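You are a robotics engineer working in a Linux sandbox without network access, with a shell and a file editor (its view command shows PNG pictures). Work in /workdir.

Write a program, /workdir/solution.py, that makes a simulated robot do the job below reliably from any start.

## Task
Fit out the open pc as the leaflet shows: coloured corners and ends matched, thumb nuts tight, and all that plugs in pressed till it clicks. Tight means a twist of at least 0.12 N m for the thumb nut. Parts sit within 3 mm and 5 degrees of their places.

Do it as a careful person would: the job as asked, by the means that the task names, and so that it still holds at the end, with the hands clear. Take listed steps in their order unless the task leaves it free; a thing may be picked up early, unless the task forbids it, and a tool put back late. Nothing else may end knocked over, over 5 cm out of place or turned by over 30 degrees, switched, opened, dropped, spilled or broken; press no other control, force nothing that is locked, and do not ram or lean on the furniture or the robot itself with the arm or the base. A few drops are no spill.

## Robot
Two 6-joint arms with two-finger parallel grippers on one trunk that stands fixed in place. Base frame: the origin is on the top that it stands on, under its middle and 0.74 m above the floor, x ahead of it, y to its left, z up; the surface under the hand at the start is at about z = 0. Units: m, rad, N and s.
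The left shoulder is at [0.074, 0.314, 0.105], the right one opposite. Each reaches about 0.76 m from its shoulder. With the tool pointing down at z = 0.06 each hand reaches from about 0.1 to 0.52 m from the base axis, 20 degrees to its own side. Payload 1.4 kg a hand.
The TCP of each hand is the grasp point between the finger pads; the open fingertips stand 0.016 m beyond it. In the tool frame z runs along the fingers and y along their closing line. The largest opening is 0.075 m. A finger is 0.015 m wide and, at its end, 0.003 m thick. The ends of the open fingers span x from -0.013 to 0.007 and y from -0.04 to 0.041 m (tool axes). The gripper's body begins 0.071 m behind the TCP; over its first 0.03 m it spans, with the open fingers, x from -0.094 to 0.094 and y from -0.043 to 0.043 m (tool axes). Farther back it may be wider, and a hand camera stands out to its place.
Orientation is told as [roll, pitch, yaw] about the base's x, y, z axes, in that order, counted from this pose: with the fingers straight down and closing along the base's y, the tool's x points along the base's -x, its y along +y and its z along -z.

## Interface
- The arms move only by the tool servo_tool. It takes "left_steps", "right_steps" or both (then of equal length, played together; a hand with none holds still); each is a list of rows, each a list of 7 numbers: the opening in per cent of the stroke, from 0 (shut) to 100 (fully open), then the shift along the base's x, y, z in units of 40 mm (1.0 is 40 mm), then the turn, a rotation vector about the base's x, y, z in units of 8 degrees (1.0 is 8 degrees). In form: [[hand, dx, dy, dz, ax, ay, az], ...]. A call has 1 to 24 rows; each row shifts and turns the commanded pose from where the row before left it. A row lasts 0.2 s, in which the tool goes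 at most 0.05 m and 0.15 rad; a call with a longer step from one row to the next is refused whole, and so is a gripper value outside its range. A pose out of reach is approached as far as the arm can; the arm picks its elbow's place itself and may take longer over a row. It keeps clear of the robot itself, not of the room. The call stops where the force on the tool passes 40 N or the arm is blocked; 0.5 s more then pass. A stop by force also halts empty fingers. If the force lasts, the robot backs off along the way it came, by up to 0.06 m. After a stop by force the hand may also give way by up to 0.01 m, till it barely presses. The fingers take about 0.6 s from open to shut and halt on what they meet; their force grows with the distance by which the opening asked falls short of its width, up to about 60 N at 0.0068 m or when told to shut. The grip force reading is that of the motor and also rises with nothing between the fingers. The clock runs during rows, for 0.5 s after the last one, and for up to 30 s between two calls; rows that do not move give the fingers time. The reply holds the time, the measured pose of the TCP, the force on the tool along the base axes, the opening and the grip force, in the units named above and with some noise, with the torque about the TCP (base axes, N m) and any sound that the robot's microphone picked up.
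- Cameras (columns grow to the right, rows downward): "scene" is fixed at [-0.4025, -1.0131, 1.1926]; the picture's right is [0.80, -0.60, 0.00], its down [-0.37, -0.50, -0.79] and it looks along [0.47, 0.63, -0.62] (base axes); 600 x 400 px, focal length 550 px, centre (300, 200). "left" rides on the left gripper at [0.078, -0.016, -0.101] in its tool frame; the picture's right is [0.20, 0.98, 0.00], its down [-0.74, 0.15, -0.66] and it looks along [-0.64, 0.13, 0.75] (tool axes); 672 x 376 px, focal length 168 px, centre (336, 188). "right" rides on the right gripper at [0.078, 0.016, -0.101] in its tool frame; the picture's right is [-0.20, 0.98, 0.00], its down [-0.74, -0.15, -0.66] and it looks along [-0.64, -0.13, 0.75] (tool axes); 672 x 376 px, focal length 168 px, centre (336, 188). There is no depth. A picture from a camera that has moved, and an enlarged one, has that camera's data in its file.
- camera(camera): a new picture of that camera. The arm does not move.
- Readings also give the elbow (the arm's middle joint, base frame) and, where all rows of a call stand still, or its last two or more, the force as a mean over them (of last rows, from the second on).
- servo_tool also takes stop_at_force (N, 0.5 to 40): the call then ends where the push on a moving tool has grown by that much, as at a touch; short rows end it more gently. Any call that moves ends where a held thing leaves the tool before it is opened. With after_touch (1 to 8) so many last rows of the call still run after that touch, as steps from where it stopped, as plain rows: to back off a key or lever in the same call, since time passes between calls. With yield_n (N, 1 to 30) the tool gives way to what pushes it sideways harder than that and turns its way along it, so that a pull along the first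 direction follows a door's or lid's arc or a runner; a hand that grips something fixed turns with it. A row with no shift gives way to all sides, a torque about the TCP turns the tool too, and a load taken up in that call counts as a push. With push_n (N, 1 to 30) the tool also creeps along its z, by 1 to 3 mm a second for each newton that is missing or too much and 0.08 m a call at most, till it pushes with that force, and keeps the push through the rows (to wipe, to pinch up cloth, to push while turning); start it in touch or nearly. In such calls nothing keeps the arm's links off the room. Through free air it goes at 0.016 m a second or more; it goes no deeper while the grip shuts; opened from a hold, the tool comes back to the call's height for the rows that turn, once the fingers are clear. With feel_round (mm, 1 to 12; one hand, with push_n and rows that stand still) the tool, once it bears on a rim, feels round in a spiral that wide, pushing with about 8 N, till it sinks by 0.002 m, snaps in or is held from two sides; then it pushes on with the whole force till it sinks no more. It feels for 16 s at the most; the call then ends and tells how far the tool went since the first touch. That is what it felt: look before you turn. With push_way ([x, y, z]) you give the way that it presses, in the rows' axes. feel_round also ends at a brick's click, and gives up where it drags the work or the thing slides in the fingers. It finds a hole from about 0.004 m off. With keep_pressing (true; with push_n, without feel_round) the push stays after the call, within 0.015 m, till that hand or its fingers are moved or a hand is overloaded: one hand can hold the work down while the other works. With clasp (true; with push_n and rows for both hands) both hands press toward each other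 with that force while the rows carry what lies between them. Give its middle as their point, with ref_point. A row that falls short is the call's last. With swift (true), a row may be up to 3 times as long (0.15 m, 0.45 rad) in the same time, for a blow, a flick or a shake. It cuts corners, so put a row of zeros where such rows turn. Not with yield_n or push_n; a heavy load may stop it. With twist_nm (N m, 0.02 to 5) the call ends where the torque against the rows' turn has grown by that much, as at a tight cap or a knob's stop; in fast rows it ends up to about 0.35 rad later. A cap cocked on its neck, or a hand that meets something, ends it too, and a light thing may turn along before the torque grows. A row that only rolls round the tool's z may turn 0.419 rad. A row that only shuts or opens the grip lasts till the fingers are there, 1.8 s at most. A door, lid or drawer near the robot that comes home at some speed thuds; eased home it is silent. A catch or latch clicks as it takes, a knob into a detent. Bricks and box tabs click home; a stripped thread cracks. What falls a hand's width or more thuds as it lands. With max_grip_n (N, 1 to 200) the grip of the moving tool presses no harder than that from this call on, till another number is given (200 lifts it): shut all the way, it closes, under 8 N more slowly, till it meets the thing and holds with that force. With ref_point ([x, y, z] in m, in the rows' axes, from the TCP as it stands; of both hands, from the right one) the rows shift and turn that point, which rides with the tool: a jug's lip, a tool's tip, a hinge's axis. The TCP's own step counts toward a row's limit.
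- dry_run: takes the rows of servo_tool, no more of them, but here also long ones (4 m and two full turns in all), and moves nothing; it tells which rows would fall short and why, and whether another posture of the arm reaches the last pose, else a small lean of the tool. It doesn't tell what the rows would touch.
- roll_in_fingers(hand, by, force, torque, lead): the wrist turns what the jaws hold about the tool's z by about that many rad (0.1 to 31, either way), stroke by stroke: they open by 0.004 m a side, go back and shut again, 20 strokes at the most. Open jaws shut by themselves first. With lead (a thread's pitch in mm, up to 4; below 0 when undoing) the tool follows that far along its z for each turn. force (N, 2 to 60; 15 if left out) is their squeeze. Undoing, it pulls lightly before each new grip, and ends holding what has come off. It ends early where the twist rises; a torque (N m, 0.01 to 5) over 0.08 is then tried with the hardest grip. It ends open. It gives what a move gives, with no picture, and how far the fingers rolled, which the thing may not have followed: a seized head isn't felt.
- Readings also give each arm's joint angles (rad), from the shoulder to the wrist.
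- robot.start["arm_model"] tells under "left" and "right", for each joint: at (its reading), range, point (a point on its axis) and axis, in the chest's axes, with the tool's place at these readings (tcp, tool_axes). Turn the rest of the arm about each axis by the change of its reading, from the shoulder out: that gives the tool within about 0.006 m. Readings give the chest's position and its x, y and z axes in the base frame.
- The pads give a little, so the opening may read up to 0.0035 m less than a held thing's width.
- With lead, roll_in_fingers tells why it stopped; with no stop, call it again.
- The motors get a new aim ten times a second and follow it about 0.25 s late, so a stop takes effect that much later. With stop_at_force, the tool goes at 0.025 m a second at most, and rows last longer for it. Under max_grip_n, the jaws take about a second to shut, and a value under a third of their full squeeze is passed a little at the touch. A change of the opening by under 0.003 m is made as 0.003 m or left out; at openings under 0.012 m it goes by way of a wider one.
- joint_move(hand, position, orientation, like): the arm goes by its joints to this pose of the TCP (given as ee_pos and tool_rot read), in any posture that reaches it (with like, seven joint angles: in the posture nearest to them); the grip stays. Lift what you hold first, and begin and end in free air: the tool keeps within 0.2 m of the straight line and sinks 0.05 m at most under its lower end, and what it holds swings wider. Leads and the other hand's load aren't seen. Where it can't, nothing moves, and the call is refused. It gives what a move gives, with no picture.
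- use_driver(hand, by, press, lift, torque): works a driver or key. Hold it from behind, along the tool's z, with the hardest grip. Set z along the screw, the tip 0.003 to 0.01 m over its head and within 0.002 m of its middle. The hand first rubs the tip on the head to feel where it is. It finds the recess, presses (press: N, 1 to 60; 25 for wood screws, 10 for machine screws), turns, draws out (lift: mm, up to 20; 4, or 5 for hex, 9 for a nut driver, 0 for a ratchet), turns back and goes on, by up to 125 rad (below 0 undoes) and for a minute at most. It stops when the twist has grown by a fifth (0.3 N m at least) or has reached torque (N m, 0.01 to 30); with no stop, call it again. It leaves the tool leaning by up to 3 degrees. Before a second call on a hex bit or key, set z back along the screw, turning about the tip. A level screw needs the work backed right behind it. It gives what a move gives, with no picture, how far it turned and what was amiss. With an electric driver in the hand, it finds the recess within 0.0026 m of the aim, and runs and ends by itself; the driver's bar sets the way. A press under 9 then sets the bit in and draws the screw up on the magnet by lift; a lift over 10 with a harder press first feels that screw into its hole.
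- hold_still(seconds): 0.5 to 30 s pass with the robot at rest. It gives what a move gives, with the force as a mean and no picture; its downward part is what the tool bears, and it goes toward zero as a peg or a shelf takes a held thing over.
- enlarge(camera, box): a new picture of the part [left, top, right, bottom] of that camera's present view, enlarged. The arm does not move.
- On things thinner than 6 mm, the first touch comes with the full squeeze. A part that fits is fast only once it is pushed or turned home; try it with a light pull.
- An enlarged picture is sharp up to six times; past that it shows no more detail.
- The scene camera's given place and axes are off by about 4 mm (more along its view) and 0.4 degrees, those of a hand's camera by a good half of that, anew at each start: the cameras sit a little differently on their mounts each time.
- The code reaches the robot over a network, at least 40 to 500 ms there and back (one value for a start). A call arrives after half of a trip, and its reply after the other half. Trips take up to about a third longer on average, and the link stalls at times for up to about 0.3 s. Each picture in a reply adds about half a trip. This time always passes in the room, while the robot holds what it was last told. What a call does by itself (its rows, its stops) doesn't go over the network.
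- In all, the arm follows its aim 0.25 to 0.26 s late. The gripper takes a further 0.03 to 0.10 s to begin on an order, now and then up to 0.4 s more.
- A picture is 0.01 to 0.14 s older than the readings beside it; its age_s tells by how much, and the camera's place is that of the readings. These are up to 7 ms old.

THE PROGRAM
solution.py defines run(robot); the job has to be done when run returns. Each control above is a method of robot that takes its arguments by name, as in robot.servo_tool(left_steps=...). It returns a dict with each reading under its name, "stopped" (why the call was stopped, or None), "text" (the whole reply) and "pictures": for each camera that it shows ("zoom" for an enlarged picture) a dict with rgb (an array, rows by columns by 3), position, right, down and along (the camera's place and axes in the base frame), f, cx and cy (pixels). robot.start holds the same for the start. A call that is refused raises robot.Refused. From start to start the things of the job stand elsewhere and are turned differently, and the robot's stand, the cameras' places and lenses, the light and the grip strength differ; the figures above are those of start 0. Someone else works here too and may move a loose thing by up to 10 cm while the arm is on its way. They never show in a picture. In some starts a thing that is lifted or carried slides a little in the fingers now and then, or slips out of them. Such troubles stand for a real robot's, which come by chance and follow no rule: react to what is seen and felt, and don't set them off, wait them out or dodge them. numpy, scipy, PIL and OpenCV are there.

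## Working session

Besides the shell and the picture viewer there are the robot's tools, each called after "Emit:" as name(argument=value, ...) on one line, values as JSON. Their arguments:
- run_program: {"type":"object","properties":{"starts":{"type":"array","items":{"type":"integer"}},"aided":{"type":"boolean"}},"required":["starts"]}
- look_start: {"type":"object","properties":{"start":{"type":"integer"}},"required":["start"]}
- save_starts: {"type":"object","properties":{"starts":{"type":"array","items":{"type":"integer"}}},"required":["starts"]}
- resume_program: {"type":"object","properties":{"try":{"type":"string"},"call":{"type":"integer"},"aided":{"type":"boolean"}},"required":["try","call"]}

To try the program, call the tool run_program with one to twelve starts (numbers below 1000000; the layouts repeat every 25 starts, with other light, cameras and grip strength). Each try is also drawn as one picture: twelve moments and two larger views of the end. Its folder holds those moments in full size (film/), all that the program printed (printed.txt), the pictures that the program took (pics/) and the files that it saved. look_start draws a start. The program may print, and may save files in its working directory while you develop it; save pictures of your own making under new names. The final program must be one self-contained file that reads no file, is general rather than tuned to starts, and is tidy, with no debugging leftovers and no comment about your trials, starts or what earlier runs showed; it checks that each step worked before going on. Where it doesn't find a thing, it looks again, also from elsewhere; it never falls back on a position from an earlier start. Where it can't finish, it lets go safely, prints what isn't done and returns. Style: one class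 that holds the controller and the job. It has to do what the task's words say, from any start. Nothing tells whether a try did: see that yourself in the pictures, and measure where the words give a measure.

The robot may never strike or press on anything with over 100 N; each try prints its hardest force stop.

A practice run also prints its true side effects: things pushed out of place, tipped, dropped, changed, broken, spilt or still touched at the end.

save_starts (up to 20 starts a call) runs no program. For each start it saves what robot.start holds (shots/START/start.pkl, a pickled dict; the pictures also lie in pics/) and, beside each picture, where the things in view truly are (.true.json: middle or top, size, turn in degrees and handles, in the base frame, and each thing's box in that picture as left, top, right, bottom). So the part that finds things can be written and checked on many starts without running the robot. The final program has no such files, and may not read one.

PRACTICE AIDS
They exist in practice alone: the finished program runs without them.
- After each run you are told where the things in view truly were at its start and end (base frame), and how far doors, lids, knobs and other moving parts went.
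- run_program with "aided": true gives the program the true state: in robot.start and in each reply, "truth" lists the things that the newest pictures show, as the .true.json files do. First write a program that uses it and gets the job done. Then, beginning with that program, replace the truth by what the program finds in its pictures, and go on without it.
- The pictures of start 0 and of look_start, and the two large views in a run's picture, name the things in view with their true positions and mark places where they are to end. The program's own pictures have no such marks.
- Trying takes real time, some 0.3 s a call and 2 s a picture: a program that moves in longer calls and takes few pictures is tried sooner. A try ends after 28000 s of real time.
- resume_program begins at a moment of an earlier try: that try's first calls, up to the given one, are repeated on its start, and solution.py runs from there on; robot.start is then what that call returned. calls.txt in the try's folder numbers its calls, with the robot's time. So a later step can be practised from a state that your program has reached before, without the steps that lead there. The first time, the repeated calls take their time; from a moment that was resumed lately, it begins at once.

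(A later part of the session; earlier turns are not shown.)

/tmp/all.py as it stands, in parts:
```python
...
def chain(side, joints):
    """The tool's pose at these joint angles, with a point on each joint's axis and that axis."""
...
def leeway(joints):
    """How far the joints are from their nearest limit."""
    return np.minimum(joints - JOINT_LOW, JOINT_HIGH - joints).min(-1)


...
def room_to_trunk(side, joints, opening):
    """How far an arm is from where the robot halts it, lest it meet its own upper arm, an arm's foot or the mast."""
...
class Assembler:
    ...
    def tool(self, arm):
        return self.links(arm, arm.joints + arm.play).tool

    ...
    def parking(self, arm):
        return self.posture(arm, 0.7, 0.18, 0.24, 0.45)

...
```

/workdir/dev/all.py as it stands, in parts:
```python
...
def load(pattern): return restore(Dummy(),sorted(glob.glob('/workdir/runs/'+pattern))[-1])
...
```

```bash
cd /workdir; cat src/n_job.py; cat src/l_look.py
```

```text
    # ------------------------------------------------------------ the steps of the leaflet

    def recover(self):
        """Eases both hands off whatever they touch and takes them clear."""
        self.chart()
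        for arm in sorted(self.arms, key=lambda arm: bool(arm.load)):
            try:
                self.relax(arm)
                if not arm.load and arm.width < MM:
                    self.grip(arm, 2 * SLACK)
                tool = self.tool(arm)
                room = lambda tools: self.room_for(arm, self.solve(arm, tools))
                if room(tool[None])[0] < 0.02:
                    ways = HOVER * np.array([UP, -tool[:3, Z]])
                    self.withdraw(arm, ways[(room(shifted(tool, ways / 3)) + room(shifted(tool, ways))).argmax()])
                self.anchor(arm)
                if arm.load:
                    arm.load.sure = False
                else:
                    self.park(arm)
            except (Trouble, self.robot.Refused) as trouble:
                print(f"While clearing the hands, {trouble}.")

    def persist(self, step, *arguments):
        """Repeats a step till it tells that it is done, and clears the hands after each setback."""
        self.setbacks = []
        for _ in range(6 * SETBACKS):
            try:
                if step(*arguments):
                    return
            except (Trouble, self.robot.Refused) as trouble:
                print(f"Trying again: {trouble}.")
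                save(self, 'trouble')  #dbg
                self.recover()
                self.setbacks.append(self.attempt)
                if len(self.setbacks) > SETBACKS:
                    raise Trouble(trouble) from None
        raise Trouble("it does not get on")

    def advance(self, kind, seat):
        """Does the next thing that brings a part of this kind into this seat; tells whether it is home."""
        if self.pc.astray:
            self.look_for_pc()
        parts = [thing for thing in self.things if thing.kind and thing.kind.name == kind.name]
        for part in parts:
            if part.seat is not None and np.array_equal(part.seat, seat):
                return not kind.proud or self.tighten(part)
        for part in parts:
            if part.pose is None and (part.last is not None or all(p.pose is None or p.seat is not None for p in parts)):
                self.look_for(part)
        holder = next((arm for arm in self.arms if arm.load), None)
        if holder:
            self.feel_load(holder)
            plan = self.plan(holder.load.part, seat)
            plan.then() if plan.cost < np.inf else self.put_down(holder)
            return False
        loose = [part for part in parts if part.seat is None and part.pose is not None]
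        if not loose:
            raise Trouble(f"no {kind.name} was found")
        strayed = [part for part in loose if self.in_pc(apply(part.pose, part.shape.middle)[None])[0]]
        part, plan = min(((part, self.plan(part, seat)) for part in strayed or loose), key=lambda pair: pair[1].cost)
        low = np.ptp(apply(part.pose, part.shape.skin)[:, Z]) < 0.03 or plan.cost == np.inf
        aside = self.plan_shove(part) if low and plan.cost > 3 * REGRIP else plan
        if aside.cost + REGRIP < plan.cost:
            self.shove(aside.arm, part, aside.tool, aside.shift)
        elif plan.cost < np.inf:
            self.take(plan.arm, part, plan.grip)
        else:
            self.lose(part, "lies where no grip was found for it", doubted=True)
        return False

    def let_go(self):
        """Puts what is held down on the table, gently, and takes both hands away."""
        for arm in self.arms * 3:
            try:
                if arm.load:
                    self.put_down(arm)
            except (Trouble, self.robot.Refused) as trouble:
                print(f"While letting go, {trouble}.")
                self.recover()
                self.setbacks.append(self.attempt)
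        self.recover()

    def get_ready(self):
        """Finds the PC, learns the arms' errors on it and takes stock of the table."""
        views = [view for arm in self.arms for view in self.sweep(arm, (0.6, -0.1, -0.8))]
        self.pc.pose = self.find_pc(views)
        self.calibrate()
        self.take_stock(views)
        return True

    def work(self):
        """Does the job in the leaflet's order."""
        steps = [(kind, seat) for kind in self.kinds for seat in kind.seats]
        try:
            self.wake()
            self.persist(self.get_ready)
            while steps:
                self.persist(self.advance, *steps[0])
                steps.pop(0)
            print("The PC is fitted out.")
        except (Trouble, self.robot.Refused) as trouble:
            print(f"Stopped: {trouble}. Not fitted: {', '.join(kind.name for kind, _ in steps)}.")
        self.let_go()


def run(robot):
    Assembler(robot).work()

    # ------------------------------------------------------------ looking closely

    def look_over(self, arm, shape, frame, spare):
        return self.look_at(arm, apply(frame, shape.bulk[0].points), spare)

    def post_witness(self, arm, shape, frame):
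        """Brings the other hand to where its camera sees a shape from the side; gives a list of the hands that see it."""
        other, links = self.other(arm), self.links(arm, arm.joints)
        points = apply(frame, shape.skin[::len(shape.skin) // 20 + 1])
        middle = points.mean(0)
        joints = self.viewpoints(other, np.tile(middle, (6000, 1)), (0.18, 0.55), 0.35 if middle[Z] < 0.1 else -0.2)[:400]
        sights = (self.links(other, joints).tool @ other.mount)[:, :3, 3] - middle
        lines = points + np.geomspace(0.008, 0.16, 8)[:, None, None, None] * unit(sights)[:, None]
        free = (room_over(self.levels, lines) >= 0) & (room_along(*links.points[2:4], lines) > 0.04)
        free &= room_beside(hand_solids(arm.side, round(arm.width, 3)), apply(inverse(links.tool), lines)) > 0
        parallax = length(np.cross(unit(sights), unit((links.tool @ arm.mount)[:3, 3] - middle)))
        worth = free.all(0).mean(1) * parallax * (0.7 + np.abs(unit(sights) @ links.tool[:3, Y]))
        worth /= np.maximum(length(sights), 0.28)
        best = np.argsort(-worth)[:200]
        room = self.room_for(other, joints[best]) if len(best) else worth
        costs = np.where(room > 0.04, -worth[best] * np.minimum(room + 0.05, 0.12), np.inf)
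        if any(self.visit(other, goal, 3) for goal in joints[best[cheapest(costs)[:4]]]):
            return [arm, other]
        trace('NO WITNESS', len(joints))  #dbg
        return [arm]

    def inspect(self, arm, part):
        """Tells from close by where a resting part is; gives its pose as this hand sees it, or None where it lies far off."""
        kind, before = part.kind, part.pose
        look = lambda hands: self.prepare([self.look_over(hand, part.shape, before, 0.02) for hand in hands], [part])
        views, others = look([arm]), self.scene([part])
        if unhidden(views[0], apply(before, part.shape.skin)) < 0.6:
            views += look(self.post_witness(arm, part.shape, before)[1:])
            self.park(self.other(arm))
        best = weigh(views, kind, before, others)
        rivals = [weigh(views, kind, bedded(kind, frame), others) for frame in mistakable(kind, before)]
        if best.merit < 0.3:
            near = lambda points: length(points - apply(before, part.shape.middle)) < 0.04
            rivals.append(detect(views, kind, near, self.present([part]), self.random) or best)
        best = max([best] + rivals, key=lambda seen: credit(kind, seen) * (1.07 if seen is best else 1))
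        trace('inspect', kind.name, 'found %.2f merit %.2f' % (best.found, best.merit), steps(before, best.pose), 'at', best.pose[:3, 3] / MM, 'rivals', ' '.join('%.2f' % (credit(kind, r) / (credit(kind, best) + 1e-6)) for r in rivals))  #dbg
        shot(views, part.shape, best.pose, others, 'inspect')  #dbg
        frame = aligned(kind, bedded(kind, best.pose), before)
        moved = length(apply(frame, part.shape.skin) - apply(before, part.shape.skin)).max()
        if best.merit < (0.13 if moved < 0.02 else 0.2):
            self.lose(part, "is not where it was", doubted=True)
        part.pose, part.merit = frame, best.merit
        if moved < 5 * MM:
            return shifted(part.pose, (apply(best.pose, part.shape.middle) - apply(part.pose, part.shape.middle)))
        return None

    def lose(self, part, why, doubted=False):
        """Strikes off a part's pose, so that it will be looked for, lying any way up."""
        part.last, part.pose, part.seat = apply(part.pose, part.shape.middle), None, None
        part.kind, part.misses = tumbled(part.kind), 0
        part.doubted += [part.last] * doubted
        raise Trouble(f"the {part.kind.name} {why}")

    def miss_load(self, arm):
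        load, arm.load = arm.load, None
        load.part.pose = self.tool(arm) @ load.pose
        self.lose(load.part, "slipped out of the fingers")

    def feel_load(self, arm):
        """Checks that the part is still between the fingers; gives its pose."""
        if arm.load.width > THIN and arm.width < 0.6 * MM:
            self.miss_load(arm)
        arm.load.part.pose = self.tool(arm) @ arm.load.pose
        return arm.load.part.pose

    def fit_load(self, arm, views, others):
        """Tells from these views, its own hand's first, how a part sits in the fingers; only two views show a great change."""
        load, tool = arm.load, views[0].tool
        shape, guess, spread = load.part.shape, tool @ load.pose, slack_of(load.pose)
        seen = fit(views, shape, guess, spread / 6, others, 5)
        if len(views) > 1:
            wide = home_in(views, shape, guess, spread, others, self.random, 0.9, 4, 1.25 if load.sure else 1.1)
            if wide.found > CLEAR:
                seen, load.sure = wide, True
        trace('load', load.part.kind.name, 'views %d found %.2f width %.1f' % (len(views), seen.found, arm.width / MM), steps(pose(position=PAD), aligned(load.part.kind, inverse(tool) @ seen.pose, load.pose) @ inverse(load.pose) @ pose(position=PAD)))  #dbg
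        shot(views, shape, seen.pose, others, 'load')  #dbg
        load.found = seen.found
        if seen.found > 0.2:
            load.pose = aligned(load.part.kind, inverse(tool) @ seen.pose, load.pose)

    def load_views(self, arm):
        """Pictures of the held part in free air from its own hand and, if there is a place for that, the other."""
        shape, frame = arm.load.part.shape, self.feel_load(arm)
        hands = self.post_witness(arm, shape, frame)
        views = [self.look_over(arm, shape, self.feel_load(arm), 0.015)]
        for other in hands[1:]:
            fingers, tool = fingers_shape(round(arm.width, 4)), views[0].tool
            side = self.look_at(other, np.r_[apply(frame, shape.skin), apply(tool, fingers.skin)], 0.01)
            holder = side.own.pop(1)
            if register(side, fingers, tool, apply(tool, PAD), [(shape, frame)], self.random):
                side.own.append(holder)
                views.append(side)
        return views

    def check_load(self, arm):
        """Looks how the part sits in the fingers, in free air, and from the side too if it shows badly."""
        self.fit_load(arm, [self.look_over(arm, arm.load.part.shape, self.feel_load(arm), 0.015)], self.scene())
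        if arm.load.found < 0.25 and arm.load.width > THIN:
            arm.load.sure = False
            self.fit_load(arm, self.load_views(arm), self.scene())

    def show_load(self, arm):
        """Holds the part up between the arms and weighs the ways in which it may sit; puts it down if none fits."""
        load, kind = arm.load, arm.load.part.kind
        options = self.solve(arm, meeting_poses(arm.side)[:600])
        options = options[np.argsort(length(options - arm.joints))[:100]]
        self.park(self.other(arm))
        self.travel(arm, options[np.minimum(self.room_for(arm, options), 0.06).argmax()])
        views = self.load_views(arm)
        self.fit_load(arm, views, [])
        swings = pose(position=PAD) @ pose(spin(Y, np.array([25, -25, 50, -50, 75, -75]) * DEG)) @ pose(position=-PAD)
        flips = [frame for frame in mistakable(kind, load.pose) if length(gap(load.pose, aligned(kind, frame, load.pose))[:3]) > 1]
        starts, tool = [load.pose, *(swings @ load.pose), *flips], views[0].tool
        fits = [fit(views, kind.shape, tool @ start, slack_of(start) * 2, [], 5) for start in starts]
        credits = np.array([seen.found * seen.count ** 0.35 for seen in fits])
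        credits[:1 + len(swings)] *= 0.93 if load.refused and kind.leans > 1 else 1.1
        credits[0] *= 1.05
        best = fits[credits.argmax()]
        trace('shown', kind.name, 'refused' * load.refused, 'found %.2f' % best.found, 'choice', credits.argmax(), ' '.join('%.2f' % c for c in credits / (credits.max() + 1e-9)))  #dbg
        shot(views, kind.shape, best.pose, [], 'shown')  #dbg
        if best.found > 0.2:
            load.pose = aligned(kind, inverse(tool) @ best.pose, load.pose)
        load.sure, load.refused = True, False
        if best.found < 0.2:
            self.put_down(arm)
            self.lose(load.part, "could not be made out in the fingers")

    def move_pc(self, frame):
        """Enters that the PC now stands at this pose, with all that is fitted in it."""
        trace('PC MOVED', steps(self.pc.pose, level(frame)))  #dbg
        shift = level(frame) @ inverse(self.pc.pose)
        for thing in [self.pc] + [thing for thing in self.things if thing.seat is not None]:
            thing.pose = shift @ thing.pose
        self.chart()

    def seat_views(self, hands, part, place):
        """Pictures of a part and its place in the PC from these hands, each laid onto what the part is fitted to."""
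        base = next((t for t in self.things if t.kind and t.kind.name == part.kind.base), self.pc)
        points = np.r_[apply(part.pose, part.shape.skin), apply(self.pc.pose @ place, np.c_[0.05 * np.array(SIGNS), np.zeros(4)])]
        views = []
        for hand in hands:
            view, middle = self.look_at(hand, points, 0.008), apply(self.pc.pose, place[:3, 3])
            eye = view.pose
            if not self.lay_onto(view, base, part, middle):
                if views:
                    break
                self.pc.astray = True
                raise Trouble(f"the seat of the {part.kind.name} could not be made out")
            drift, before = eye @ inverse(view.pose), self.pc.pose
            if not views and length((apply(drift, middle) - middle)[:2]) > 4 * MM:
                self.move_pc(drift @ before)
                move_view(view, self.pc.pose @ inverse(before))
            views.append(view)
        return views

    def lay_onto(self, view, base, part, point):
        """Lays a view onto a base, or where too little of that shows onto the PC with all in it; tells whether it could."""
        others = self.scene([base, part]) + [(part.shape, part.pose)]
        laid = register(view, base.shape, base.pose, point, others, self.random, 0.27)
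        shot([view], base.shape, base.pose, others, 'base')  #dbg
        if laid:
            return True
        fitted = [thing for thing in self.things if thing.seat is not None and thing is not part]
        whole = joined(self.pc.shape, [(thing.shape, inverse(self.pc.pose) @ thing.pose) for thing in fitted])
        others = self.scene([self.pc, part, *fitted]) + [(part.shape, part.pose)]
        return register(view, whole, self.pc.pose, point, others, self.random)

    def as_read(self, view, place):
        """A place in the PC as the readings of the arm that took this view have it."""
        return self.links(view.arm, view.joints).tool @ inverse(view.tool) @ self.pc.pose @ place

    def sight_seat(self, hands, place):
        """Looks at the held part over its place; gives that as the first hand's readings have it."""
        arm = hands[0]
        self.feel_load(arm)
        views = self.seat_views(hands, arm.load.part, place)
        self.fit_load(arm, views, self.scene())
        return self.as_read(views[0], place)

    def check_seated(self, hands, part, place):
        """Looks at a part that was let go in its place; tells by how much it stands too high."""
        views = self.seat_views(hands, part, place)
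        others, shape, frame = self.scene([part]), part.shape, self.pc.pose @ place
        seen = home_in(views, shape, part.pose, about(pose(position=-shape.middle), doubt(1.5, 1.5)), others, self.random, 0.4, 4, 1.2)
        part.pose = aligned(part.kind, seen.pose, frame)
        off = gap(frame, part.pose)
        trace('seated', part.kind.name, 'views %d found %.2f' % (len(views), seen.found), steps(frame, part.pose))  #dbg
        shot(views, shape, part.pose, others, 'seated')  #dbg
        if seen.found < 0.15:
            self.lose(part, "is not to be seen in its seat")
        if length(off[3:5]) > 3.5 * MM or length(off[:2]) > part.kind.slant or off[5] > part.kind.proud + 2.2 * MM:
            part.kind, part.seat = tumbled(part.kind), None
            raise Trouble(f"the {part.kind.name} does not sit well")
        return off[5]
```

```bash
cd /workdir; cat exp/dev.py; cat exp/full.py; cat mk.sh; ls runs | tail -30; ls runs/043_start28 | head -30; cat dev/raw.py; cat dev/sec.sh
```

```text
# ---- development harness
import pickle as _pk, time as _tm, os as _os, sys as _sys, resource as _rs, glob as _gl, zlib as _zl, traceback as _tb
np.set_printoptions(precision=1, suppress=True, linewidth=200)
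class Counter:
    def __init__(s, robot, n=0): s.r=robot; s.n=n; s.start=robot.start; s.Refused=robot.Refused; s.t=0; s.truth={}
    def __getattr__(s, k):
        f=getattr(s.r,k)
        def call(**a):
            s.n+=1
            if s.n>min(CAP): raise Budget('calls')
            r=f(**a); s.t=r.get('time_s',s.t)
            if r.get('heard') and r['heard']!='snap': print('[%d] HEARD'%s.n,r['heard'])
            if r.get('stopped'): print('[%d] STOPPED'%s.n,r['stopped'])
            if 'truth' in r: s.truth=r['truth']
            return r
        return call
def bare(shapes):
    keep=[(s,s.templates) for s in shapes]
    for s in shapes: s.templates={}
    return keep
def save(a, name):
    if not hasattr(a.robot,'n'): return
    d=dict(a.__dict__); d['robot']=d['levels']=None
    keep=bare(list({id(s):s for s in [a.pc.shape]+[k.shape for k in a.kinds]+[t.shape for t in a.things]}.values()))
    open(f'state_{a.robot.n:04d}_{name}.pkl','wb').write(_zl.compress(_pk.dumps((d, a.robot.n)),1))
    for s,t in keep: s.templates=t
def restore(robot, path):
    raw=open(sorted(_gl.glob(path if path[0]=='/' else '/workdir/runs/'+path))[-1],'rb').read()
    d,n=_pk.loads(raw if raw[0]==0x80 else _zl.decompress(raw)); a=Assembler.__new__(Assembler); a.__dict__=d; a.robot=Counter(robot,n); CUR[0]=a
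    a.kinds=part_kinds(); new={k.name:k for k in a.kinds+holder_kinds()}; a.pc.shape=pc_shape(); a.pc.kind=None; a.pc.__dict__.setdefault('astray',False)
    for t in a.things:
        if t.kind: t.kind=tumbled(new[t.kind.name]) if t.kind.leans>1 else new[t.kind.name]; t.shape=t.kind.shape
        t.__dict__.setdefault('last',None); t.__dict__.setdefault('doubted',[]); t.__dict__.setdefault('misses',0); t.__dict__.setdefault('merit',0.3); t.__dict__.setdefault('seat',None)
    for arm in a.arms: arm.__dict__.setdefault('trim',np.zeros(6)); arm.__dict__.setdefault('droop',np.zeros(6))
    for arm in a.arms:
        if arm.load: arm.load.__dict__.setdefault('refused',False); arm.load.__dict__.setdefault('found',0)
    d.setdefault('clicks',0); d['setbacks']=d.get('setbacks') or []; d.setdefault('attempt',None); d.setdefault('clutter',np.where(a.ground>a.fixtures,a.ground,0)[::2,::2])
    a.chart(); return a
def plot(a, name='map.png'):
    im=relief(a.scene(),a.ground)[...,0]/1e4; im=cv2.applyColorMap(np.uint8(np.clip(np.sqrt(im/.1),0,1)*255),cv2.COLORMAP_TURBO)
    y=int((a.pc.pose[1,3]-MAP_LOW[1])/CELL); cv2.imwrite(name,im[90:460,max(0,y-290):y+290][::-1,::-1])
FORCE_MODE=[None]; LEVEL=1.5; CUR=[None]; LOG=[None]; KEEP=True
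def trace(*a,level=1):
    if level<=LEVEL: print('[%d]'%(CUR[0].robot.n if CUR[0] and hasattr(CUR[0].robot,'n') else 0),*a)
AUDIT=[]
def audit(arm,reply):
    if not reply['stopped'] and not any('out of reach' in k for k in reply):
        e=gap(arm.aim,chain(arm.side,arm.joints).tool); _pk.dump((CUR[0].robot.n,arm.side,unchain(arm.side,arm.aim),arm.joints,arm.force,arm.torque,arm.load and arm.load.part.kind.name),open('raw.pk','ab')); AUDIT.append((length(e[3:])/MM,length(e[:3])/DEG))
        trace('audit',np.array(AUDIT[-1]),level=3)
class Budget(Exception): pass
CAP=[10**9,10**9]
def steps(a,b): return gap(a,b)*np.repeat([1/DEG,1/MM],3)
def name_of(shape):
    a=CUR[0]
    return 'pc' if shape is a.pc.shape else next((t.kind.name if t.kind else 'leaflet' for t in a.things if t.shape is shape),None)
def shot(views,shape,frame,others,name):
    n=CUR[0].robot.n
    for k,view in enumerate(views):
        im=(255*(view.rgb/255.)**0.7).astype(np.uint8)
        for p in outline(view,[(s,inverse(view.pose)@f) for s,f in [(shape,frame)]+view.own+others],1500,4).pixels: im[int(p[1]),int(p[0])]=(255,0,255)
        im=np.ascontiguousarray(im[::-1,::-1,::-1]); cv2.putText(im,'%d %s %s'%(n,name,view.arm.name),(4,16),0,0.6,(0,255,255),1); cv2.imwrite('v%04d_%s%d.jpg'%(n,name,k),im,[1,80])
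    if KEEP:
        vs=[dict(rgb=cv2.imencode('.jpg',v.rgb,[1,95])[1],pose=v.pose,tool=v.tool,joints=v.joints,white=v.white,f=v.f,centre=v.centre,size=v.size,arm=v.arm.name) for v in views]
        arms=[dict(joints=x.joints,play=x.play,width=x.width) for x in CUR[0].arms]
        _pk.dump(dict(n=n,name=name,views=vs,arms=arms,shape=name_of(shape),frame=frame,others=[(name_of(s),f) for s,f in others]),open('views.pk','ab'))
def keep_views(a,views,part):
    name='stockviews.pk' if part is None else 'lookviews_%04d_%d.pk'%(a.robot.n,[t is part for t in a.things].index(True))
    _pk.dump([dict(rgb=cv2.imencode('.jpg',v.rgb,[1,93])[1],pose=v.pose,tool=v.tool,joints=v.joints,white=v.white,f=v.f,centre=v.centre,size=v.size,arm=v.arm.name,own=[f for s,f in v.own]) for v in views],open(name,'wb'))
    if part is not None: save(a,'look')
def pick_test(a,name,xy,total):
    parts=[t for t in a.things if t.kind and t.kind.name==name and t.pose is not None]; part=min(parts,key=lambda t:length(t.pose[:2,3]*1e3-xy))
    for t in parts:
        if t is not part: t.kind=Record(**{**vars(t.kind),'name':'spare'})
    CAP[0]=a.robot.n+total; print('== pick',name); k=part.kind
    try: a.persist(lambda: a.advance(k,k.seats[0]) or any(x.load for x in a.arms)); r='held'
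    except (Trouble,Budget) as e: r=repr(e)
    CAP[0]=10**9
    return '%s %s at %d/%d; '%(name,r,a.robot.n,len(a.setbacks))
def job(a, only=None, per=450, total=10**9):
    """All steps not yet done; goes on after a failed one."""
    out=[]; CAP[1]=a.robot.n+total
    for i,k in enumerate(a.kinds):
        for j,seat in enumerate(k.seats):
            there=[t for t in a.things if t.kind and t.kind.name==k.name and t.seat is not None and np.abs(t.seat-seat).max()<.005]
            if (only and (i,j) not in only and i not in only) or (there and (not k.proud or getattr(there[0],'tight',0))): continue
            if a.robot.n>=CAP[1] or any(x.load for x in a.arms): continue
            n=a.robot.n; print('== %d.%d'%(i,j),k.name); CAP[0]=n+per
            try:
                a.persist(a.advance,k,seat); out.append('%d.%d:%d%s'%(i,j,a.robot.n-n,'/%d'%len(a.setbacks) if a.setbacks else ''))
                for t in a.things: t.tight=t.seat is not None
            except Exception as e:
                print('FAILED',k.name,repr(e)); out.append('%d.%d:%s'%(i,j,'CAP' if isinstance(e,Budget) else 'FAIL' if isinstance(e,Trouble) else 'CRASH'))
                if not isinstance(e,(Trouble,Budget)): print(_tb.format_exc()[-1100:])
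                CAP[0]=a.robot.n+60; CAP[1]+=60*(a.robot.n>CAP[1]); stop=isinstance(e,Budget) and a.robot.n>CAP[1]-61
                try: a.let_go()
                except Exception: print(_tb.format_exc()[-600:])
                if stop: CAP[1]=0
            save(a,'after_%d_%d'%(i,j))
    CAP[:]=10**9,10**9
    a.recover()
    print('audit pct 50 90 99', np.percentile(AUDIT,[50,90,99],axis=0).T.ravel())
    return 'RESULT '+' '.join(out)+' calls %d time %.0f cpu %.0f'%(a.robot.n,a.robot.t,_tm.process_time())
def quietly(f):
    old=_sys.stdout; _sys.stdout=open('log.txt','w',1)
    try: r=f()
    except Exception: r=_tb.format_exc()[-900:]; print(r)
    else: print(r)
    _sys.stdout=old; print(r)
def fresh(robot,only=None,**k):
    a=CUR[0]=Assembler(Counter(robot)); a.wake(); a.persist(a.get_ready); plot(a); save(a,'stock')
    print('pc',a.pc.pose[:2,3]*1e3,' '.join('%s %.2f'%(t.kind.name[:4],t.merit) for t in a.things if t.kind))
    return job(a,only,**k)
def which(robot):
    import json
    pos=np.array(robot.start['pictures']['scene']['position'])
    table=json.load(open('/workdir/dev/starts.json'))
    L=min(table,key=lambda k:length(np.array(table[k])-pos))
    return int(L) if length(np.array(table[L])-pos)<2e-4 else None
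def known(robot):
    L=which(robot)
    f=sorted(_gl.glob('/workdir/runs/*_start%s/state_*stock.pkl'%L))[-1]
    a=restore(robot,f); a.robot.n=0; a.start_no=int(L)
    keep=[(arm.given_mount,arm.mount) for arm in a.arms]; a.note(robot.start)
    for arm in a.arms: arm.aim=read_pose(robot.start,arm.name); arm.opening=STROKE
    a.wake()
    for arm,(g,m) in zip(a.arms,keep): arm.given_mount,arm.mount=g,m
    return a

def run(robot):
    quietly(lambda: fresh(robot,per=420,total=2300))
#!/bin/sh
cd /workdir; cat src/*.py exp/dev.py $1 > solution.py; python3 -m py_compile solution.py && python3 -m pyflakes solution.py 2>/dev/null | grep -v "imported but" | head
042_start35
042_start36
042_start43
042_start44
043_start25
043_start26
043_start28
043_start29
043_start31
043_start33
043_start34
043_start37
043_start38
043_start39
043_start40
043_start41
x_start10
x_start11
x_start12
x_start13
x_start14
x_start15
x_start16
x_start17
x_start18
x_start19
x_start2
x_start3
x_start7
x_start9
calls.txt
film
film.png
log.txt
lookviews_0188_9.pk
map.png
pics
printed.txt
raw.pk
solution.py
state_0116_stock.pkl
state_0165_after_0_0.pkl
state_0170_trouble.pkl
state_0188_look.pkl
state_0243_after_1_0.pkl
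state_0349_after_2_0.pkl
state_0473_after_2_1.pkl
state_0602_after_2_2.pkl
state_0736_after_2_3.pkl
state_0782_after_3_0.pkl
state_0880_after_4_0.pkl
state_0936_after_5_0.pkl
state_1010_after_6_0.pkl
state_1062_after_6_1.pkl
state_1178_after_7_0.pkl
state_1298_after_8_0.pkl
state_1300_trouble.pkl
state_1311_trouble.pkl
state_1320_trouble.pkl
state_1329_trouble.pkl
exec(open('/workdir/dev/all.py').read())
def raws(run,lo=0,hi=1e9):
    f=open('/workdir/runs/'+run+'/raw.pk','rb')
    while True:
        try: r=pickle.load(f)
        except EOFError: return
        if lo<=r[0]<=hi: yield r
if __name__=='__main__' and len(sys.argv)>3:
    run=sys.argv[1]; a=load(run+'/state_*stock.pkl'); ref=np.array(eval(sys.argv[4]))*MM if len(sys.argv)>4 else 0
    for n,side,cmd,q,F,T,name in raws(run,int(sys.argv[2]),int(sys.argv[3])):
        x=a.arms[side<0]; t=a.links(x,q).tool; p=apply(inverse(a.pc.pose),apply(t,[0,0,0.035]))-ref
        print(n,'LR'[side<0],p*1e3,'lead',np.round((cmd-q)*1e3).astype(int),'q',np.round(q*1e3%100).astype(int),'F',F)
#!/bin/sh
awk -v a="== $2" '/^==/{p=index($0,a)==1} p' /workdir/runs/$1/log.txt
```

```bash
cd /workdir; sh dev/sec.sh 043_start28 8.0 | cut -c1-260 | tail -25; sh dev/sec.sh 043_start28 9.0 | cut -c1-300 | head -30; sed -n 1290,1312p runs/043_start28/calls.txt | cut -c1-300
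```

```text
[1240] offer found 0.55 [ 0.4 -0.4 -0.2  2.   0.7  0.2]
[1244] offer found 0.54 [ 0.1 -0.2  0.   0.  -0.   0.3]
[1255] load graphics card views 1 found 0.36 width 14.1 [-0.2  0.1  0.1  0.9 -0.2  0. ]
[1255] plan graphics card holds [1] ends [0.4 9.9] cost 0.4 left insert
[1261]    register left found 0.39 [-0.1  0.1 -0.2] [-0.  -1.3  0.2]
[1262]    register right found 0.55 [ 0.   0.  -0.1] [-2.1 -0.8  0.6]
[1262] load graphics card views 2 found 0.42 width 14.1 [ 0.   0.1 -0.1  0.1 -0.1 -0.9]
[1264]    register left found 0.36 [ 0.   0.  -0.2] [-0.1 -1.1  0.3]
[1265]    register right found 0.56 [ 0.   0.1 -0. ] [-2.1 -0.8  0.3]
[1265] load graphics card views 2 found 0.40 width 14.1 [ 0.2 -0.1  0.  -0.  -0.1 -0. ]
[1272] touch [ 0.1 -0.   0.  -0.8  0.9  4.7] F [-0.1  0.   7.2] 
[1273]    register left found 0.37 [-0.1  0.  -0.2] [-0.2 -0.9  1.1]
[1274]    register right found 0.57 [0.1 0.2 0.1] [-2.  -0.6 -0.3]
[1274] load graphics card views 2 found 0.38 width 14.1 [ 0.2 -0.   0.  -0.1  0.1  0.6]
[1274]   seen [ 0.   0.2  0.1 -0.9  1.1  4.8] height 4.9 peck [0. 0.]
[1288] touch [-0.   0.   0.1 -1.1  0.1  1.3] F [-0.1 -0.4  9.1] 
[1289]    register left found 0.36 [-0.2  0.1 -0.2] [-0.6 -1.2  0.7]
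[1290]    register right found 0.62 [0.1 0.3 0.1] [-2.3 -0.3 -0.4]
[1290] load graphics card views 2 found 0.38 width 14.1 [ 0.2 -0.   0.   0.  -0.  -0. ]
[1290]   seen [-0.1  0.3  0.1 -1.7 -0.2  1. ] height 1.1 peck [0. 0.]
[1291]    press 8 moved [ 0.4 -1.1 -0.2] F [-5.6  0.6  8.5]
[1292]    press 16 moved [-0.  -1.4 -0.9] F [-2.6  0.6 16.8]
[1293]    press 22 moved [-0.2 -1.6 -1.5] F [-4.8  0.6 21.1]
[1294]    press 27 moved [-0.7 -1.5 -3.7] F [-3.8  1.  24.2]
[1294] pressed 27 F [-3.8  1.  24.2] click
== 9.0 disk drive
[1298] plan disk drive holds [24, 0] ends [0.3 3.6] cost 1.5 left insert
[1298] plan disk drive holds [3, 0] ends [0.3 3.6] cost 11.1 left hand_over
[1300] anchored [ 0.1 -0.   0.  -0.2 -0.2 -0.2] F [-0.2  0.7  1.8]
Trying again: the right arm was held up (right hand out of reach, approached as far as the arm can).
[1303] anchored [-0.1 -0.  -0.  -0.2  0.5 -0.6] F [1.7 0.2 1.6]
[1306] anchored [-0.   0.   0.1 -0.1  0.1  0. ] F [-0.3  0.6  0.6]
[1307] anchored [-0.   0.  -0.1  0.   0.  -0. ] F [ 0.8 -0.9  0.6]
[1309] anchored [ 0.1  0.   0.1  0.1 -0.2 -0. ] F [ 0.5  0.1 -0.3]
While clearing the hands, the right arm was held up (right hand out of reach, approached as far as the arm can).
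[1309] plan disk drive holds [24, 0] ends [0.5 3.8] cost 1.7 left insert
[1309] plan disk drive holds [3, 0] ends [0.5 3.8] cost 11.6 left hand_over
[1311] anchored [ 0.1  0.1  0.1  0.1 -0.2  0. ] F [ 0.8 -0.4 -1. ]
Trying again: the right arm was held up (right hand out of reach, approached as far as the arm can).
[1313] anchored [0. 0. 0. 0. 0. 0.] F [ 0.8 -0.1 -1.1]
[1315] anchored [-0.1 -0.  -0.1 -0.1  0.3  0. ] F [-0.4  0.  -5.8]
[1316] anchored [ 0.1  0.   0.   0.1 -0.1 -0. ] F [ 0.7 -0.3 -0.1]
[1318] anchored [-0.1 -0.1 -0.1 -0.1  0.2 -0. ] F [-0.5 -0.4 -0.7]
While clearing the hands, the right arm was held up (right hand out of reach, approached as far as the arm can).
[1318] plan disk drive holds [24, 0] ends [0.5 3.7] cost 2.1 left insert
[1318] plan disk drive holds [3, 0] ends [0.4 3.7] cost 11.2 left hand_over
[1320] anchored [ 0.1  0.2  0.   0.2 -0.3  0.1] F [-0.3 -1.2 -0.1]
Trying again: the right arm was held up (right hand out of reach, approached as far as the arm can).
[1322] anchored [0. 0. 0. 0. 0. 0.] F [0.2 0.9 0.5]
[1324] anchored [ 0.1  0.1  0.2  0.  -0.1  0. ] F [-0.2  0.5  1.5]
[1325] anchored [-0.  -0.  -0.1  0.  -0.   0. ] F [-0.3 -0.7  0.1]
[1327] anchored [ 0.1  0.   0.   0.2 -0.1 -0.1] F [0.5 0.7 0.9]
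While clearing the hands, the right arm was held up (right hand out of reach, approached as far as the arm can).
[1327] plan disk drive holds [24, 0] ends [0.4 3.8] cost 3.3 left insert
[1327] plan disk drive holds [3, 0] ends [1.2 3.6] cost 11.7 left hand_over
1290 2834.8 s enlarge
1291 2837.0 s servo_tool
1292 2838.8 s servo_tool
1293 2840.6 s servo_tool
1294 2842.4 s servo_tool
1295 2844.4 s servo_tool
1296 2846.2 s servo_tool
1297 2847.9 s servo_tool
1298 2849.9 s servo_tool
1299 2855.7 s servo_tool
1300 2856.5 s joint_move
1301 2858.4 s servo_tool
1302 2860.0 s servo_tool
1303 2860.8 s joint_move
1304 2865.0 s servo_tool
1305 2866.6 s servo_tool
1306 2867.5 s joint_move
1307 2868.3 s joint_move
1308 2869.3 s servo_tool
1309 2870.1 s joint_move
1310 2871.7 s servo_tool
1311 2872.5 s joint_move
1312 2874.4 s servo_tool
```

```bash
cd /workdir; cat src/e_arm.py
```

```text
# ---------------------------------------------------------------- the arms

JOINT_LOW = np.array([-2.583, -1.536, 0.45, -1.536, 0.3, -2.059])
JOINT_HIGH = np.array([3.019, 2.059, 3.054, 1.536, 2.84, 2.059])
STIFFNESS = np.array([80, 80, 80, 10, 10, 10])    # N m for each rad by which a joint trails its command
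MOST_LEAD = np.array([0.19, 0.19, 0.19, 0.32, 0.4, 0.4])    # beyond which the robot takes an arm to be blocked
FRICTION = np.array([0.5, 0.9, 1.2, 0.11, 0.08, 0.1])    # N m
PLAY = np.array([2, 0.4, 0.2, 0.2, 0.4, 0.3]) * 1e-3    # how far each link trails its motor
SAG = np.array([0, 0, 0, 0.054, 0.054, 0.054])    # rad for each m of lever of the gripper's weight
UPPER_ARM, FOREARM, WRIST = 0.264, (0.245, 0.0, 0.06), 0.074
TCP_FROM_WRIST = np.array([0.044, 0.0, 0.1662])
STROKE = 0.075
TIP = 0.016    # from the TCP to the fingertips
PAD = np.array([0.0, 0.0, 0.009])    # where the fingers bear on a part
SLACK = 0.005    # between each open finger and a part


def shoulder(side):
    return np.array([0.06, 0.3 * side, 0.105])


def chain(side, joints):
    """The tool's pose at these joint angles, with a point on each joint's axis and that axis."""
    q = np.moveaxis(joints, -1, 0)
    turn = spin(Z, -side * q[0])
    points = [shoulder(side) + 0 * turn[..., X], shoulder(side) + 0.02 * turn[..., X]]
    axes = [-side * turn[..., Z]] + [turn[..., Y]] * 3
    for angle, link in ((q[1], (0, 0, UPPER_ARM)), (q[2] - math.pi / 2, FOREARM),
                        (q[3] - math.pi / 2, (0, 0, -WRIST))):
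        turn = turn @ spin(Y, angle)
        points.append(points[-1] + turn @ link)
    axes.append(side * turn[..., X])
    turn = turn @ spin(X, side * (q[4] - math.pi / 2)) @ spin(Z, side * q[5])
    axes.append(side * turn[..., Z])
    turn = turn @ DOWNWARD
    return Record(tool=pose(turn, points[-1] + turn @ TCP_FROM_WRIST),
                  points=np.stack(points + points[-1:], -2), axes=np.stack(axes, -2))


def unchain(side, tool):
    """The joint angles that give the tool this pose; beyond their limits where it is out of reach."""
    wrist = tool[..., :3, 3] - tool[..., :3, :3] @ TCP_FROM_WRIST - shoulder(side)
    heading = np.arctan2(wrist[..., Y], wrist[..., X])
    turn = spin(Z, -heading) @ tool[..., :3, :3] @ DOWNWARD
    pitch = np.arctan2(turn[..., 0, 2], turn[..., 2, 2])
    lean = -np.arcsin(np.clip(turn[..., 1, 2], -1, 1))
    roll = np.arctan2(turn[..., 1, 0], turn[..., 1, 1])
    out = length(wrist[..., :2]) - 0.02 + WRIST * np.sin(pitch)
    up = wrist[..., Z] + WRIST * np.cos(pitch)
    lower = length(FOREARM)
    cosine = (out ** 2 + up ** 2 - UPPER_ARM ** 2 - lower ** 2) / (2 * UPPER_ARM * lower)
    bend = np.arccos(np.clip(cosine, -1, 1))
    second = np.arctan2(out, up) - np.arctan2(lower * np.sin(bend), UPPER_ARM + lower * np.cos(bend))
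    third = bend + math.atan2(FOREARM[Z], FOREARM[X])
    return np.stack([-side * heading, second, third, pitch + math.pi - second - third,
                     math.pi / 2 + side * lean, side * roll], -1)


def sag(side, joints):
    links = chain(side, joints)
    lever = apply(links.tool, [-0.035, 0, -0.11])[..., None, :] - links.points
    return SAG * (links.axes * np.cross(lever, -UP)).sum(-1)


def deflection(side, joints, force):
    """How far the command must lead the joints for the pads to exert this force."""
    links = chain(side, joints)
    return np.cross(links.axes, apply(links.tool, PAD)[..., None, :] - links.points) @ force / STIFFNESS


def leeway(joints):
    """How far the joints are from their nearest limit."""
    return np.minimum(joints - JOINT_LOW, JOINT_HIGH - joints).min(-1)


def read_pose(reply, hand):
    rotation = Rotation.from_euler("xyz", reply[hand + "_tool_rot"]).as_matrix() @ DOWNWARD
    return pose(rotation, reply[hand + "_ee_pos"])


def read_joints(reply, hand, side):
    """The joint angles, with the last digits that the tool's place adds to them."""
    joints = np.delete(reply[hand + "_joint angles"], 2)
    links = chain(side, joints)
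    levers = np.cross(links.axes, links.tool[:3, 3] - links.points)
    miss = reply[hand + "_ee_pos"] - links.tool[:3, 3]
    return joints + levers @ np.linalg.solve(levers.T @ levers + 0.01 * np.eye(3), miss)


def camera_pose(picture):
    return pose(axes_from(picture["along"], picture["down"]), picture["position"])


def finger_solids(side, opening):
    """A finger in the tool's axes, from sections of z, far edge, inner face and outer face."""
    sections = [(16, -5.7, 0, 2.4), (-14, -31.8, 0.9, 8.5), (-50, -63.7, 3.2, 23.7), (-62, -94, 3.5, 27),
                (-71, -94, 3.5, 27)]
    rings = [[(x, side * (opening / MM / 2 + y), z) for x in (6.3, far) for y in faces]
             for z, far, *faces in sections]
    return [hull("finger", a + b) for a, b in zip(rings, rings[1:])]


@functools.lru_cache(64)
def fingers_shape(opening):
    return body(finger_solids(1, opening)[:2] + finger_solids(-1, opening)[:2])


def palm_solids(side):
    """The gripper's body, its motor, and the camera on its stalk."""
    y = -18 * side
    stalk = [(x, v + dv, z + dz) for x, v, z in ((-20, 0, -130), (80, y, -116)) for dv, dz in 7 * np.array(SIGNS)]
    return (box("finger", (-94, 7), (-43, 43), (-101, -71)) + rod("finger", -44, 0, [(-200, 32), (-101, 32)], 8)
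            + box("finger", (-92, -60), (-20, 20), (-125, -101)) + [hull("finger", stalk)]
            + box("finger", (72, 110), span(y, 17), (-132, -94)))


@functools.lru_cache(64)
def hand_solids(side, opening):
    return finger_solids(1, opening) + finger_solids(-1, opening) + palm_solids(side)


@functools.lru_cache(8)
def hand_shape(side, opening):
    return body(hand_solids(side, opening))


@functools.lru_cache(2)
def hand_skin(side):
    """Points on the shut hand, how they move as it opens, and how much room each needs around it."""
    groups = [(skin(finger_solids(way, 0)[part], spacing), way, room) for way in (1, -1)
              for part, spacing, room in ((slice(0, 1), 4 * MM, 0), (slice(1, 2), 9 * MM, 2 * MM),
                                          (slice(2, 4), 16 * MM, 5 * MM))]
    groups.append((skin(palm_solids(side), 20 * MM), 0, 8 * MM))
    return Record(points=np.concatenate([g[0] for g in groups]),
                  opens=np.concatenate([np.tile([0, g[1] / 2, 0], (len(g[0]), 1)) for g in groups]),
                  room=np.concatenate([np.full(len(g[0]), g[2]) for g in groups]))


@functools.lru_cache(1)
def fixtures_shape():
    """What belongs to the robot and stands on the table: the arms' feet and the camera mast."""
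    solids = rod("any", 0, 0, [(0, 50), (75, 50)]) + box("any", (-200, 15), (-25, 25), (0, 600))
    for y in (-300, 300):
        solids += rod("any", 60, y, [(0, 45), (145, 45)]) + box("any", (22, 98), span(y, 102), (0, 6))
    return body(solids)


@functools.lru_cache(4)
def bone_shape(extent):
    return body(rod("any", 0, 0, [(-20, 38), (extent / MM + 20, 38)], 6))


def arm_scene(links):
    """The arm's links as shapes with poses."""
    return [(bone_shape(round(length(end - start), 3)), pose(axes_from(end - start, [1, 2, 3]), start))
            for start, end in zip(links.points[1:4], links.points[2:5])]


@functools.lru_cache(1)
def hand_grids():
    """Tables of the distance from a finger and from the palm: their first points, their steps and their values."""
    grids = []
    for solids, low, high, step in ((finger_solids(1, 0), (-110, -15, -86), (22, 42, 31), (1, 0.5, 1)),
                                    (palm_solids(1) + palm_solids(-1), (-120, 0, -225), (136, 70, -45), (2, 2, 2))):
        points = np.stack(np.meshgrid(*map(np.arange, low, high, step), indexing="ij"), -1) * MM
        grids.append((np.float32(low) * MM, np.float32(step) * MM, np.array([room_beside(solids, row) for row in points])))
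    return grids


def room_to_hand(points, opening):
    """How far points in the tool's axes are from a hand with this opening; true up to 15 mm."""
    x, y, z = np.moveaxis(points, -1, 0)
    rooms = []
    for (low, step, values), across in zip(hand_grids(), (np.abs(y) - opening / 2, np.abs(y))):
        i, j, k = (np.clip((own - low[n]) / step[n] + 0.5, 0, values.shape[n] - 1).astype(np.int32)
                   for n, own in enumerate((x, across, z)))
        rooms.append(values[i, j, k])
    return np.minimum(*rooms)


def grips_of(shape, sites, turns):
    """The ways to hold a part: the tool's pose in the part's axes and the width between the fingers."""
    points = skin(shape.solids, 3 * MM)
    grips = []
    for place in sites:
        along = spin(place.axis, np.arange(0, 360, 7.5) * DEG)[..., (place.axis + 1) % 3]
        for across in np.outer([1, -1], np.eye(3)[place.axis]):
            tools = pose(axes_from(along, across), place.point + along * (place.depth - TIP))
            room = np.minimum(*[room_to_hand(apply(inverse(tools), points), place.width + spare) for spare in (2 * MM, 2 * SLACK)])
            grips += [(tool, place.width, place.cost) for tool in tools[room.min(-1) > 0]]
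    return as_grips([(turn @ tool, *rest) for turn in turns for tool, *rest in grips])


def as_grips(rows):
    """Grips from rows of pose, width and cost; each also gets the pose and the opening in which the fingers close."""
    fields = [("pose", float, (4, 4)), ("width", float), ("cost", float), ("approach", float, (4, 4)), ("opening", float)]
    return np.array([(*row, row[0], min(row[1] + 2 * SLACK, STROKE)) for row in rows], fields).view(np.recarray)


def fingertips(openings):
    """The corners of the fingertips in the tool's axes."""
    return np.array(SIGNS) @ np.eye(3)[:2] * np.stack(np.broadcast_arrays(0.006, np.divide(openings, 2), 0), -1)[..., None, :] + TIP * UP


def hand_points(side, tools, openings):
    hand = hand_skin(side)
    return apply(tools, hand.points + hand.opens * np.asarray(openings)[..., None, None])


def room_to_trunk(side, joints, opening):
    """How far an arm is from where the robot halts it, lest it meet its own upper arm, an arm's foot or the mast."""
    links, hand = chain(side, joints), hand_skin(side)
    chosen = np.nonzero(hand.points[:, Z] < MM)[0][::3]
    points = apply(links.tool, hand.points[chosen] + hand.opens[chosen] * np.max(opening))
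    room = room_along(links.points[..., 1:2, :], links.points[..., 2:3, :], points) - 0.049
    room = np.minimum(room, room_along(np.array([0.034, 0, 0]), np.array([-0.26, 0, 0.6]), points) - 0.041)
    points = np.abs(np.abs(points) * [0, 1, 0] + points * [1, 0, 1] - shoulder(1) * [1, 1, 0])
    room = np.minimum(room, room_along(0 * UP, 0.11 * UP, points) - 0.062)
    room = np.minimum(room, length(np.maximum(points - [0.007, 0.076, 0.044], 0)) - 0.039)
    room += 0.013 * (hand.points[chosen, X] > 0.02)
    return np.minimum(room.min(-1), length(links.points[..., 2, :2]) - 0.085) - 0.009


def room_between(first, second):
    """The room between two hands on a part, for each of the first grips and each of the second."""
    hand = hand_skin(1)
    room = np.full((len(first), len(second)), np.inf)
    for stride, slack in ((9, 0), (1, 0), (1, 2 * SLACK)):
        pairs = np.argwhere(room > 0)
        for i, j in (batch.T for batch in np.array_split(pairs, len(pairs) // (100 * stride) + 1)):
            points = hand.points[::stride] + hand.opens[::stride] * (second.width[j, None, None] + slack)
            apart = room_to_hand(apply(inverse(first.pose[i]) @ second.pose[j], points), first.width[i, None] + slack)
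            room[i, j] = np.minimum(room[i, j], (apart - hand.room[::stride]).min(-1))
    return room
```

```bash
cd /workdir; cat > /tmp/t1.py <<'E'
exec(open('/workdir/dev/all.py').read())
np.set_printoptions(precision=3,suppress=True)
for n in ('1298_after_8_0','1300_trouble','1311_trouble','1329_trouble'):
    a=load('043_start28/state_%s.pkl'%n)
    for x in a.arms:
        q=x.joints
        print(n,x.name,'q',q,'tcp',chain(x.side,q).tool[:3,3],'leeway %.3f'%leeway(q),'trunk %.1f'%(room_to_trunk(x.side,q[None],x.opening)[0]*1e3),'open',x.opening,x.width,'park',a.parking(x))
E
python3 /tmp/t1.py; grep -h -o "held up (.*)" runs/04[23]_*/log.txt | sort | uniq -c; for r in runs/043_*; do echo $r $(grep -c "out of reach" $r/log.txt); done; ls runs/043_start28/film
```

```text
1298_after_8_0 left q [ 0.356  0.133  1.802  1.224  1.562 -1.222] tcp [0.342 0.238 0.095] leeway 0.312 trunk 158.6 open 0.0241 0.024 park [-0.7   -0.465  1.714  1.443  1.571 -0.   ]
1298_after_8_0 right q [1.352 0.076 1.663 0.633 2.098 1.414] tcp [0.203 0.133 0.21 ] leeway 0.645 trunk 120.9 open 0.0241 0.024 park [-0.7   -0.465  1.714  1.443  1.571 -0.   ]
1300_trouble left q [ 0.356  0.133  1.801  1.225  1.562 -1.222] tcp [0.342 0.238 0.095] leeway 0.311 trunk 158.7 open 0.0241 0.024 park [-0.7   -0.465  1.714  1.443  1.571 -0.   ]
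1300_trouble right q [-1.14  -0.759  1.333  1.196  1.131 -0.185] tcp [ 0.174 -0.397  0.447] leeway 0.340 trunk 59.3 open 0.0241 0.024 park [-0.7   -0.465  1.714  1.443  1.571 -0.   ]
1311_trouble left q [-0.696 -0.464  1.715  1.441  1.573 -0.005] tcp [0.198 0.416 0.239] leeway 0.095 trunk 49.9 open 0.0241 0.024 park [-0.7   -0.465  1.714  1.443  1.571 -0.   ]
1311_trouble right q [-1.136 -0.743  1.357  1.532  1.676 -0.438] tcp [ 0.074 -0.416  0.372] leeway 0.004 trunk 62.3 open 0.0241 0.024 park [-0.7   -0.465  1.714  1.443  1.571 -0.   ]
1329_trouble left q [-0.696 -0.464  1.715  1.441  1.573 -0.005] tcp [0.198 0.416 0.239] leeway 0.095 trunk 49.9 open 0.0241 0.024 park [-0.7   -0.465  1.714  1.443  1.571 -0.   ]
1329_trouble right q [-1.232 -0.768  1.398  1.532  1.674 -0.529] tcp [ 0.059 -0.415  0.365] leeway 0.004 trunk 51.9 open 0.0241 0.024 park [-0.7   -0.465  1.714  1.443  1.571 -0.   ]
     10 held up (left hand out of reach, approached as far as the arm can)
     89 held up (right hand out of reach, approached as far as the arm can)
      3 held up (right hand out of reach, approached as far as the arm can)'))
      1 held up (stopped in row 10 (right hand): the force on the tool passed its limit at 43 N (the readings are from after the stop) (hand on the other arm); the commanded pose is now the measured one)
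      1 held up (stopped in row 19 (left hand): the arm was blocked; the commanded pose is now the measured one)
      1 held up (stopped in row 4 (right hand): the force on the tool passed its limit at 40 N (the readings are from after the stop) (hand on the other arm); the commanded pose is now the measured one)
      1 held up (stopped in row 4 (right hand): the force on the tool passed its limit at 42 N (the readings are from after the stop) (hand on the other arm); the commanded pose is now the measured one)
      1 held up (stopped in row 4 (right hand): the force on the tool passed its limit at 45 N (the readings are from after the stop) (hand on the other arm); the commanded pose is now the measured one)
      1 held up (stopped in row 4 (right hand): the force on the tool passed its limit at 46 N (the readings are from after the stop) (hand on the other arm); the commanded pose is now the measured one)
      1 held up (stopped in row 6 (right hand): the force on the tool passed its limit at 40 N (the readings are from after the stop) (hand on the other arm); the commanded pose is now the measured one)
      1 held up (stopped in row 8 (right hand): the force on the tool passed its limit at 42 N (the readings are from after the stop) (hand on the other arm); the commanded pose is now the measured one)
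runs/043_start25 0
runs/043_start26 3
runs/043_start28 84
runs/043_start29 0
runs/043_start31 1
runs/043_start33 0
runs/043_start34 1
runs/043_start37 0
runs/043_start38 0
runs/043_start39 1
runs/043_start40 0
runs/043_start41 0
00_0s.png
01_75s.png
02_132s.png
03_304s.png
04_580s.png
05_815s.png
06_1116s.png
07_1385s.png
08_1893s.png
09_2587s.png
10_2868s.png
11_3267s.png
```

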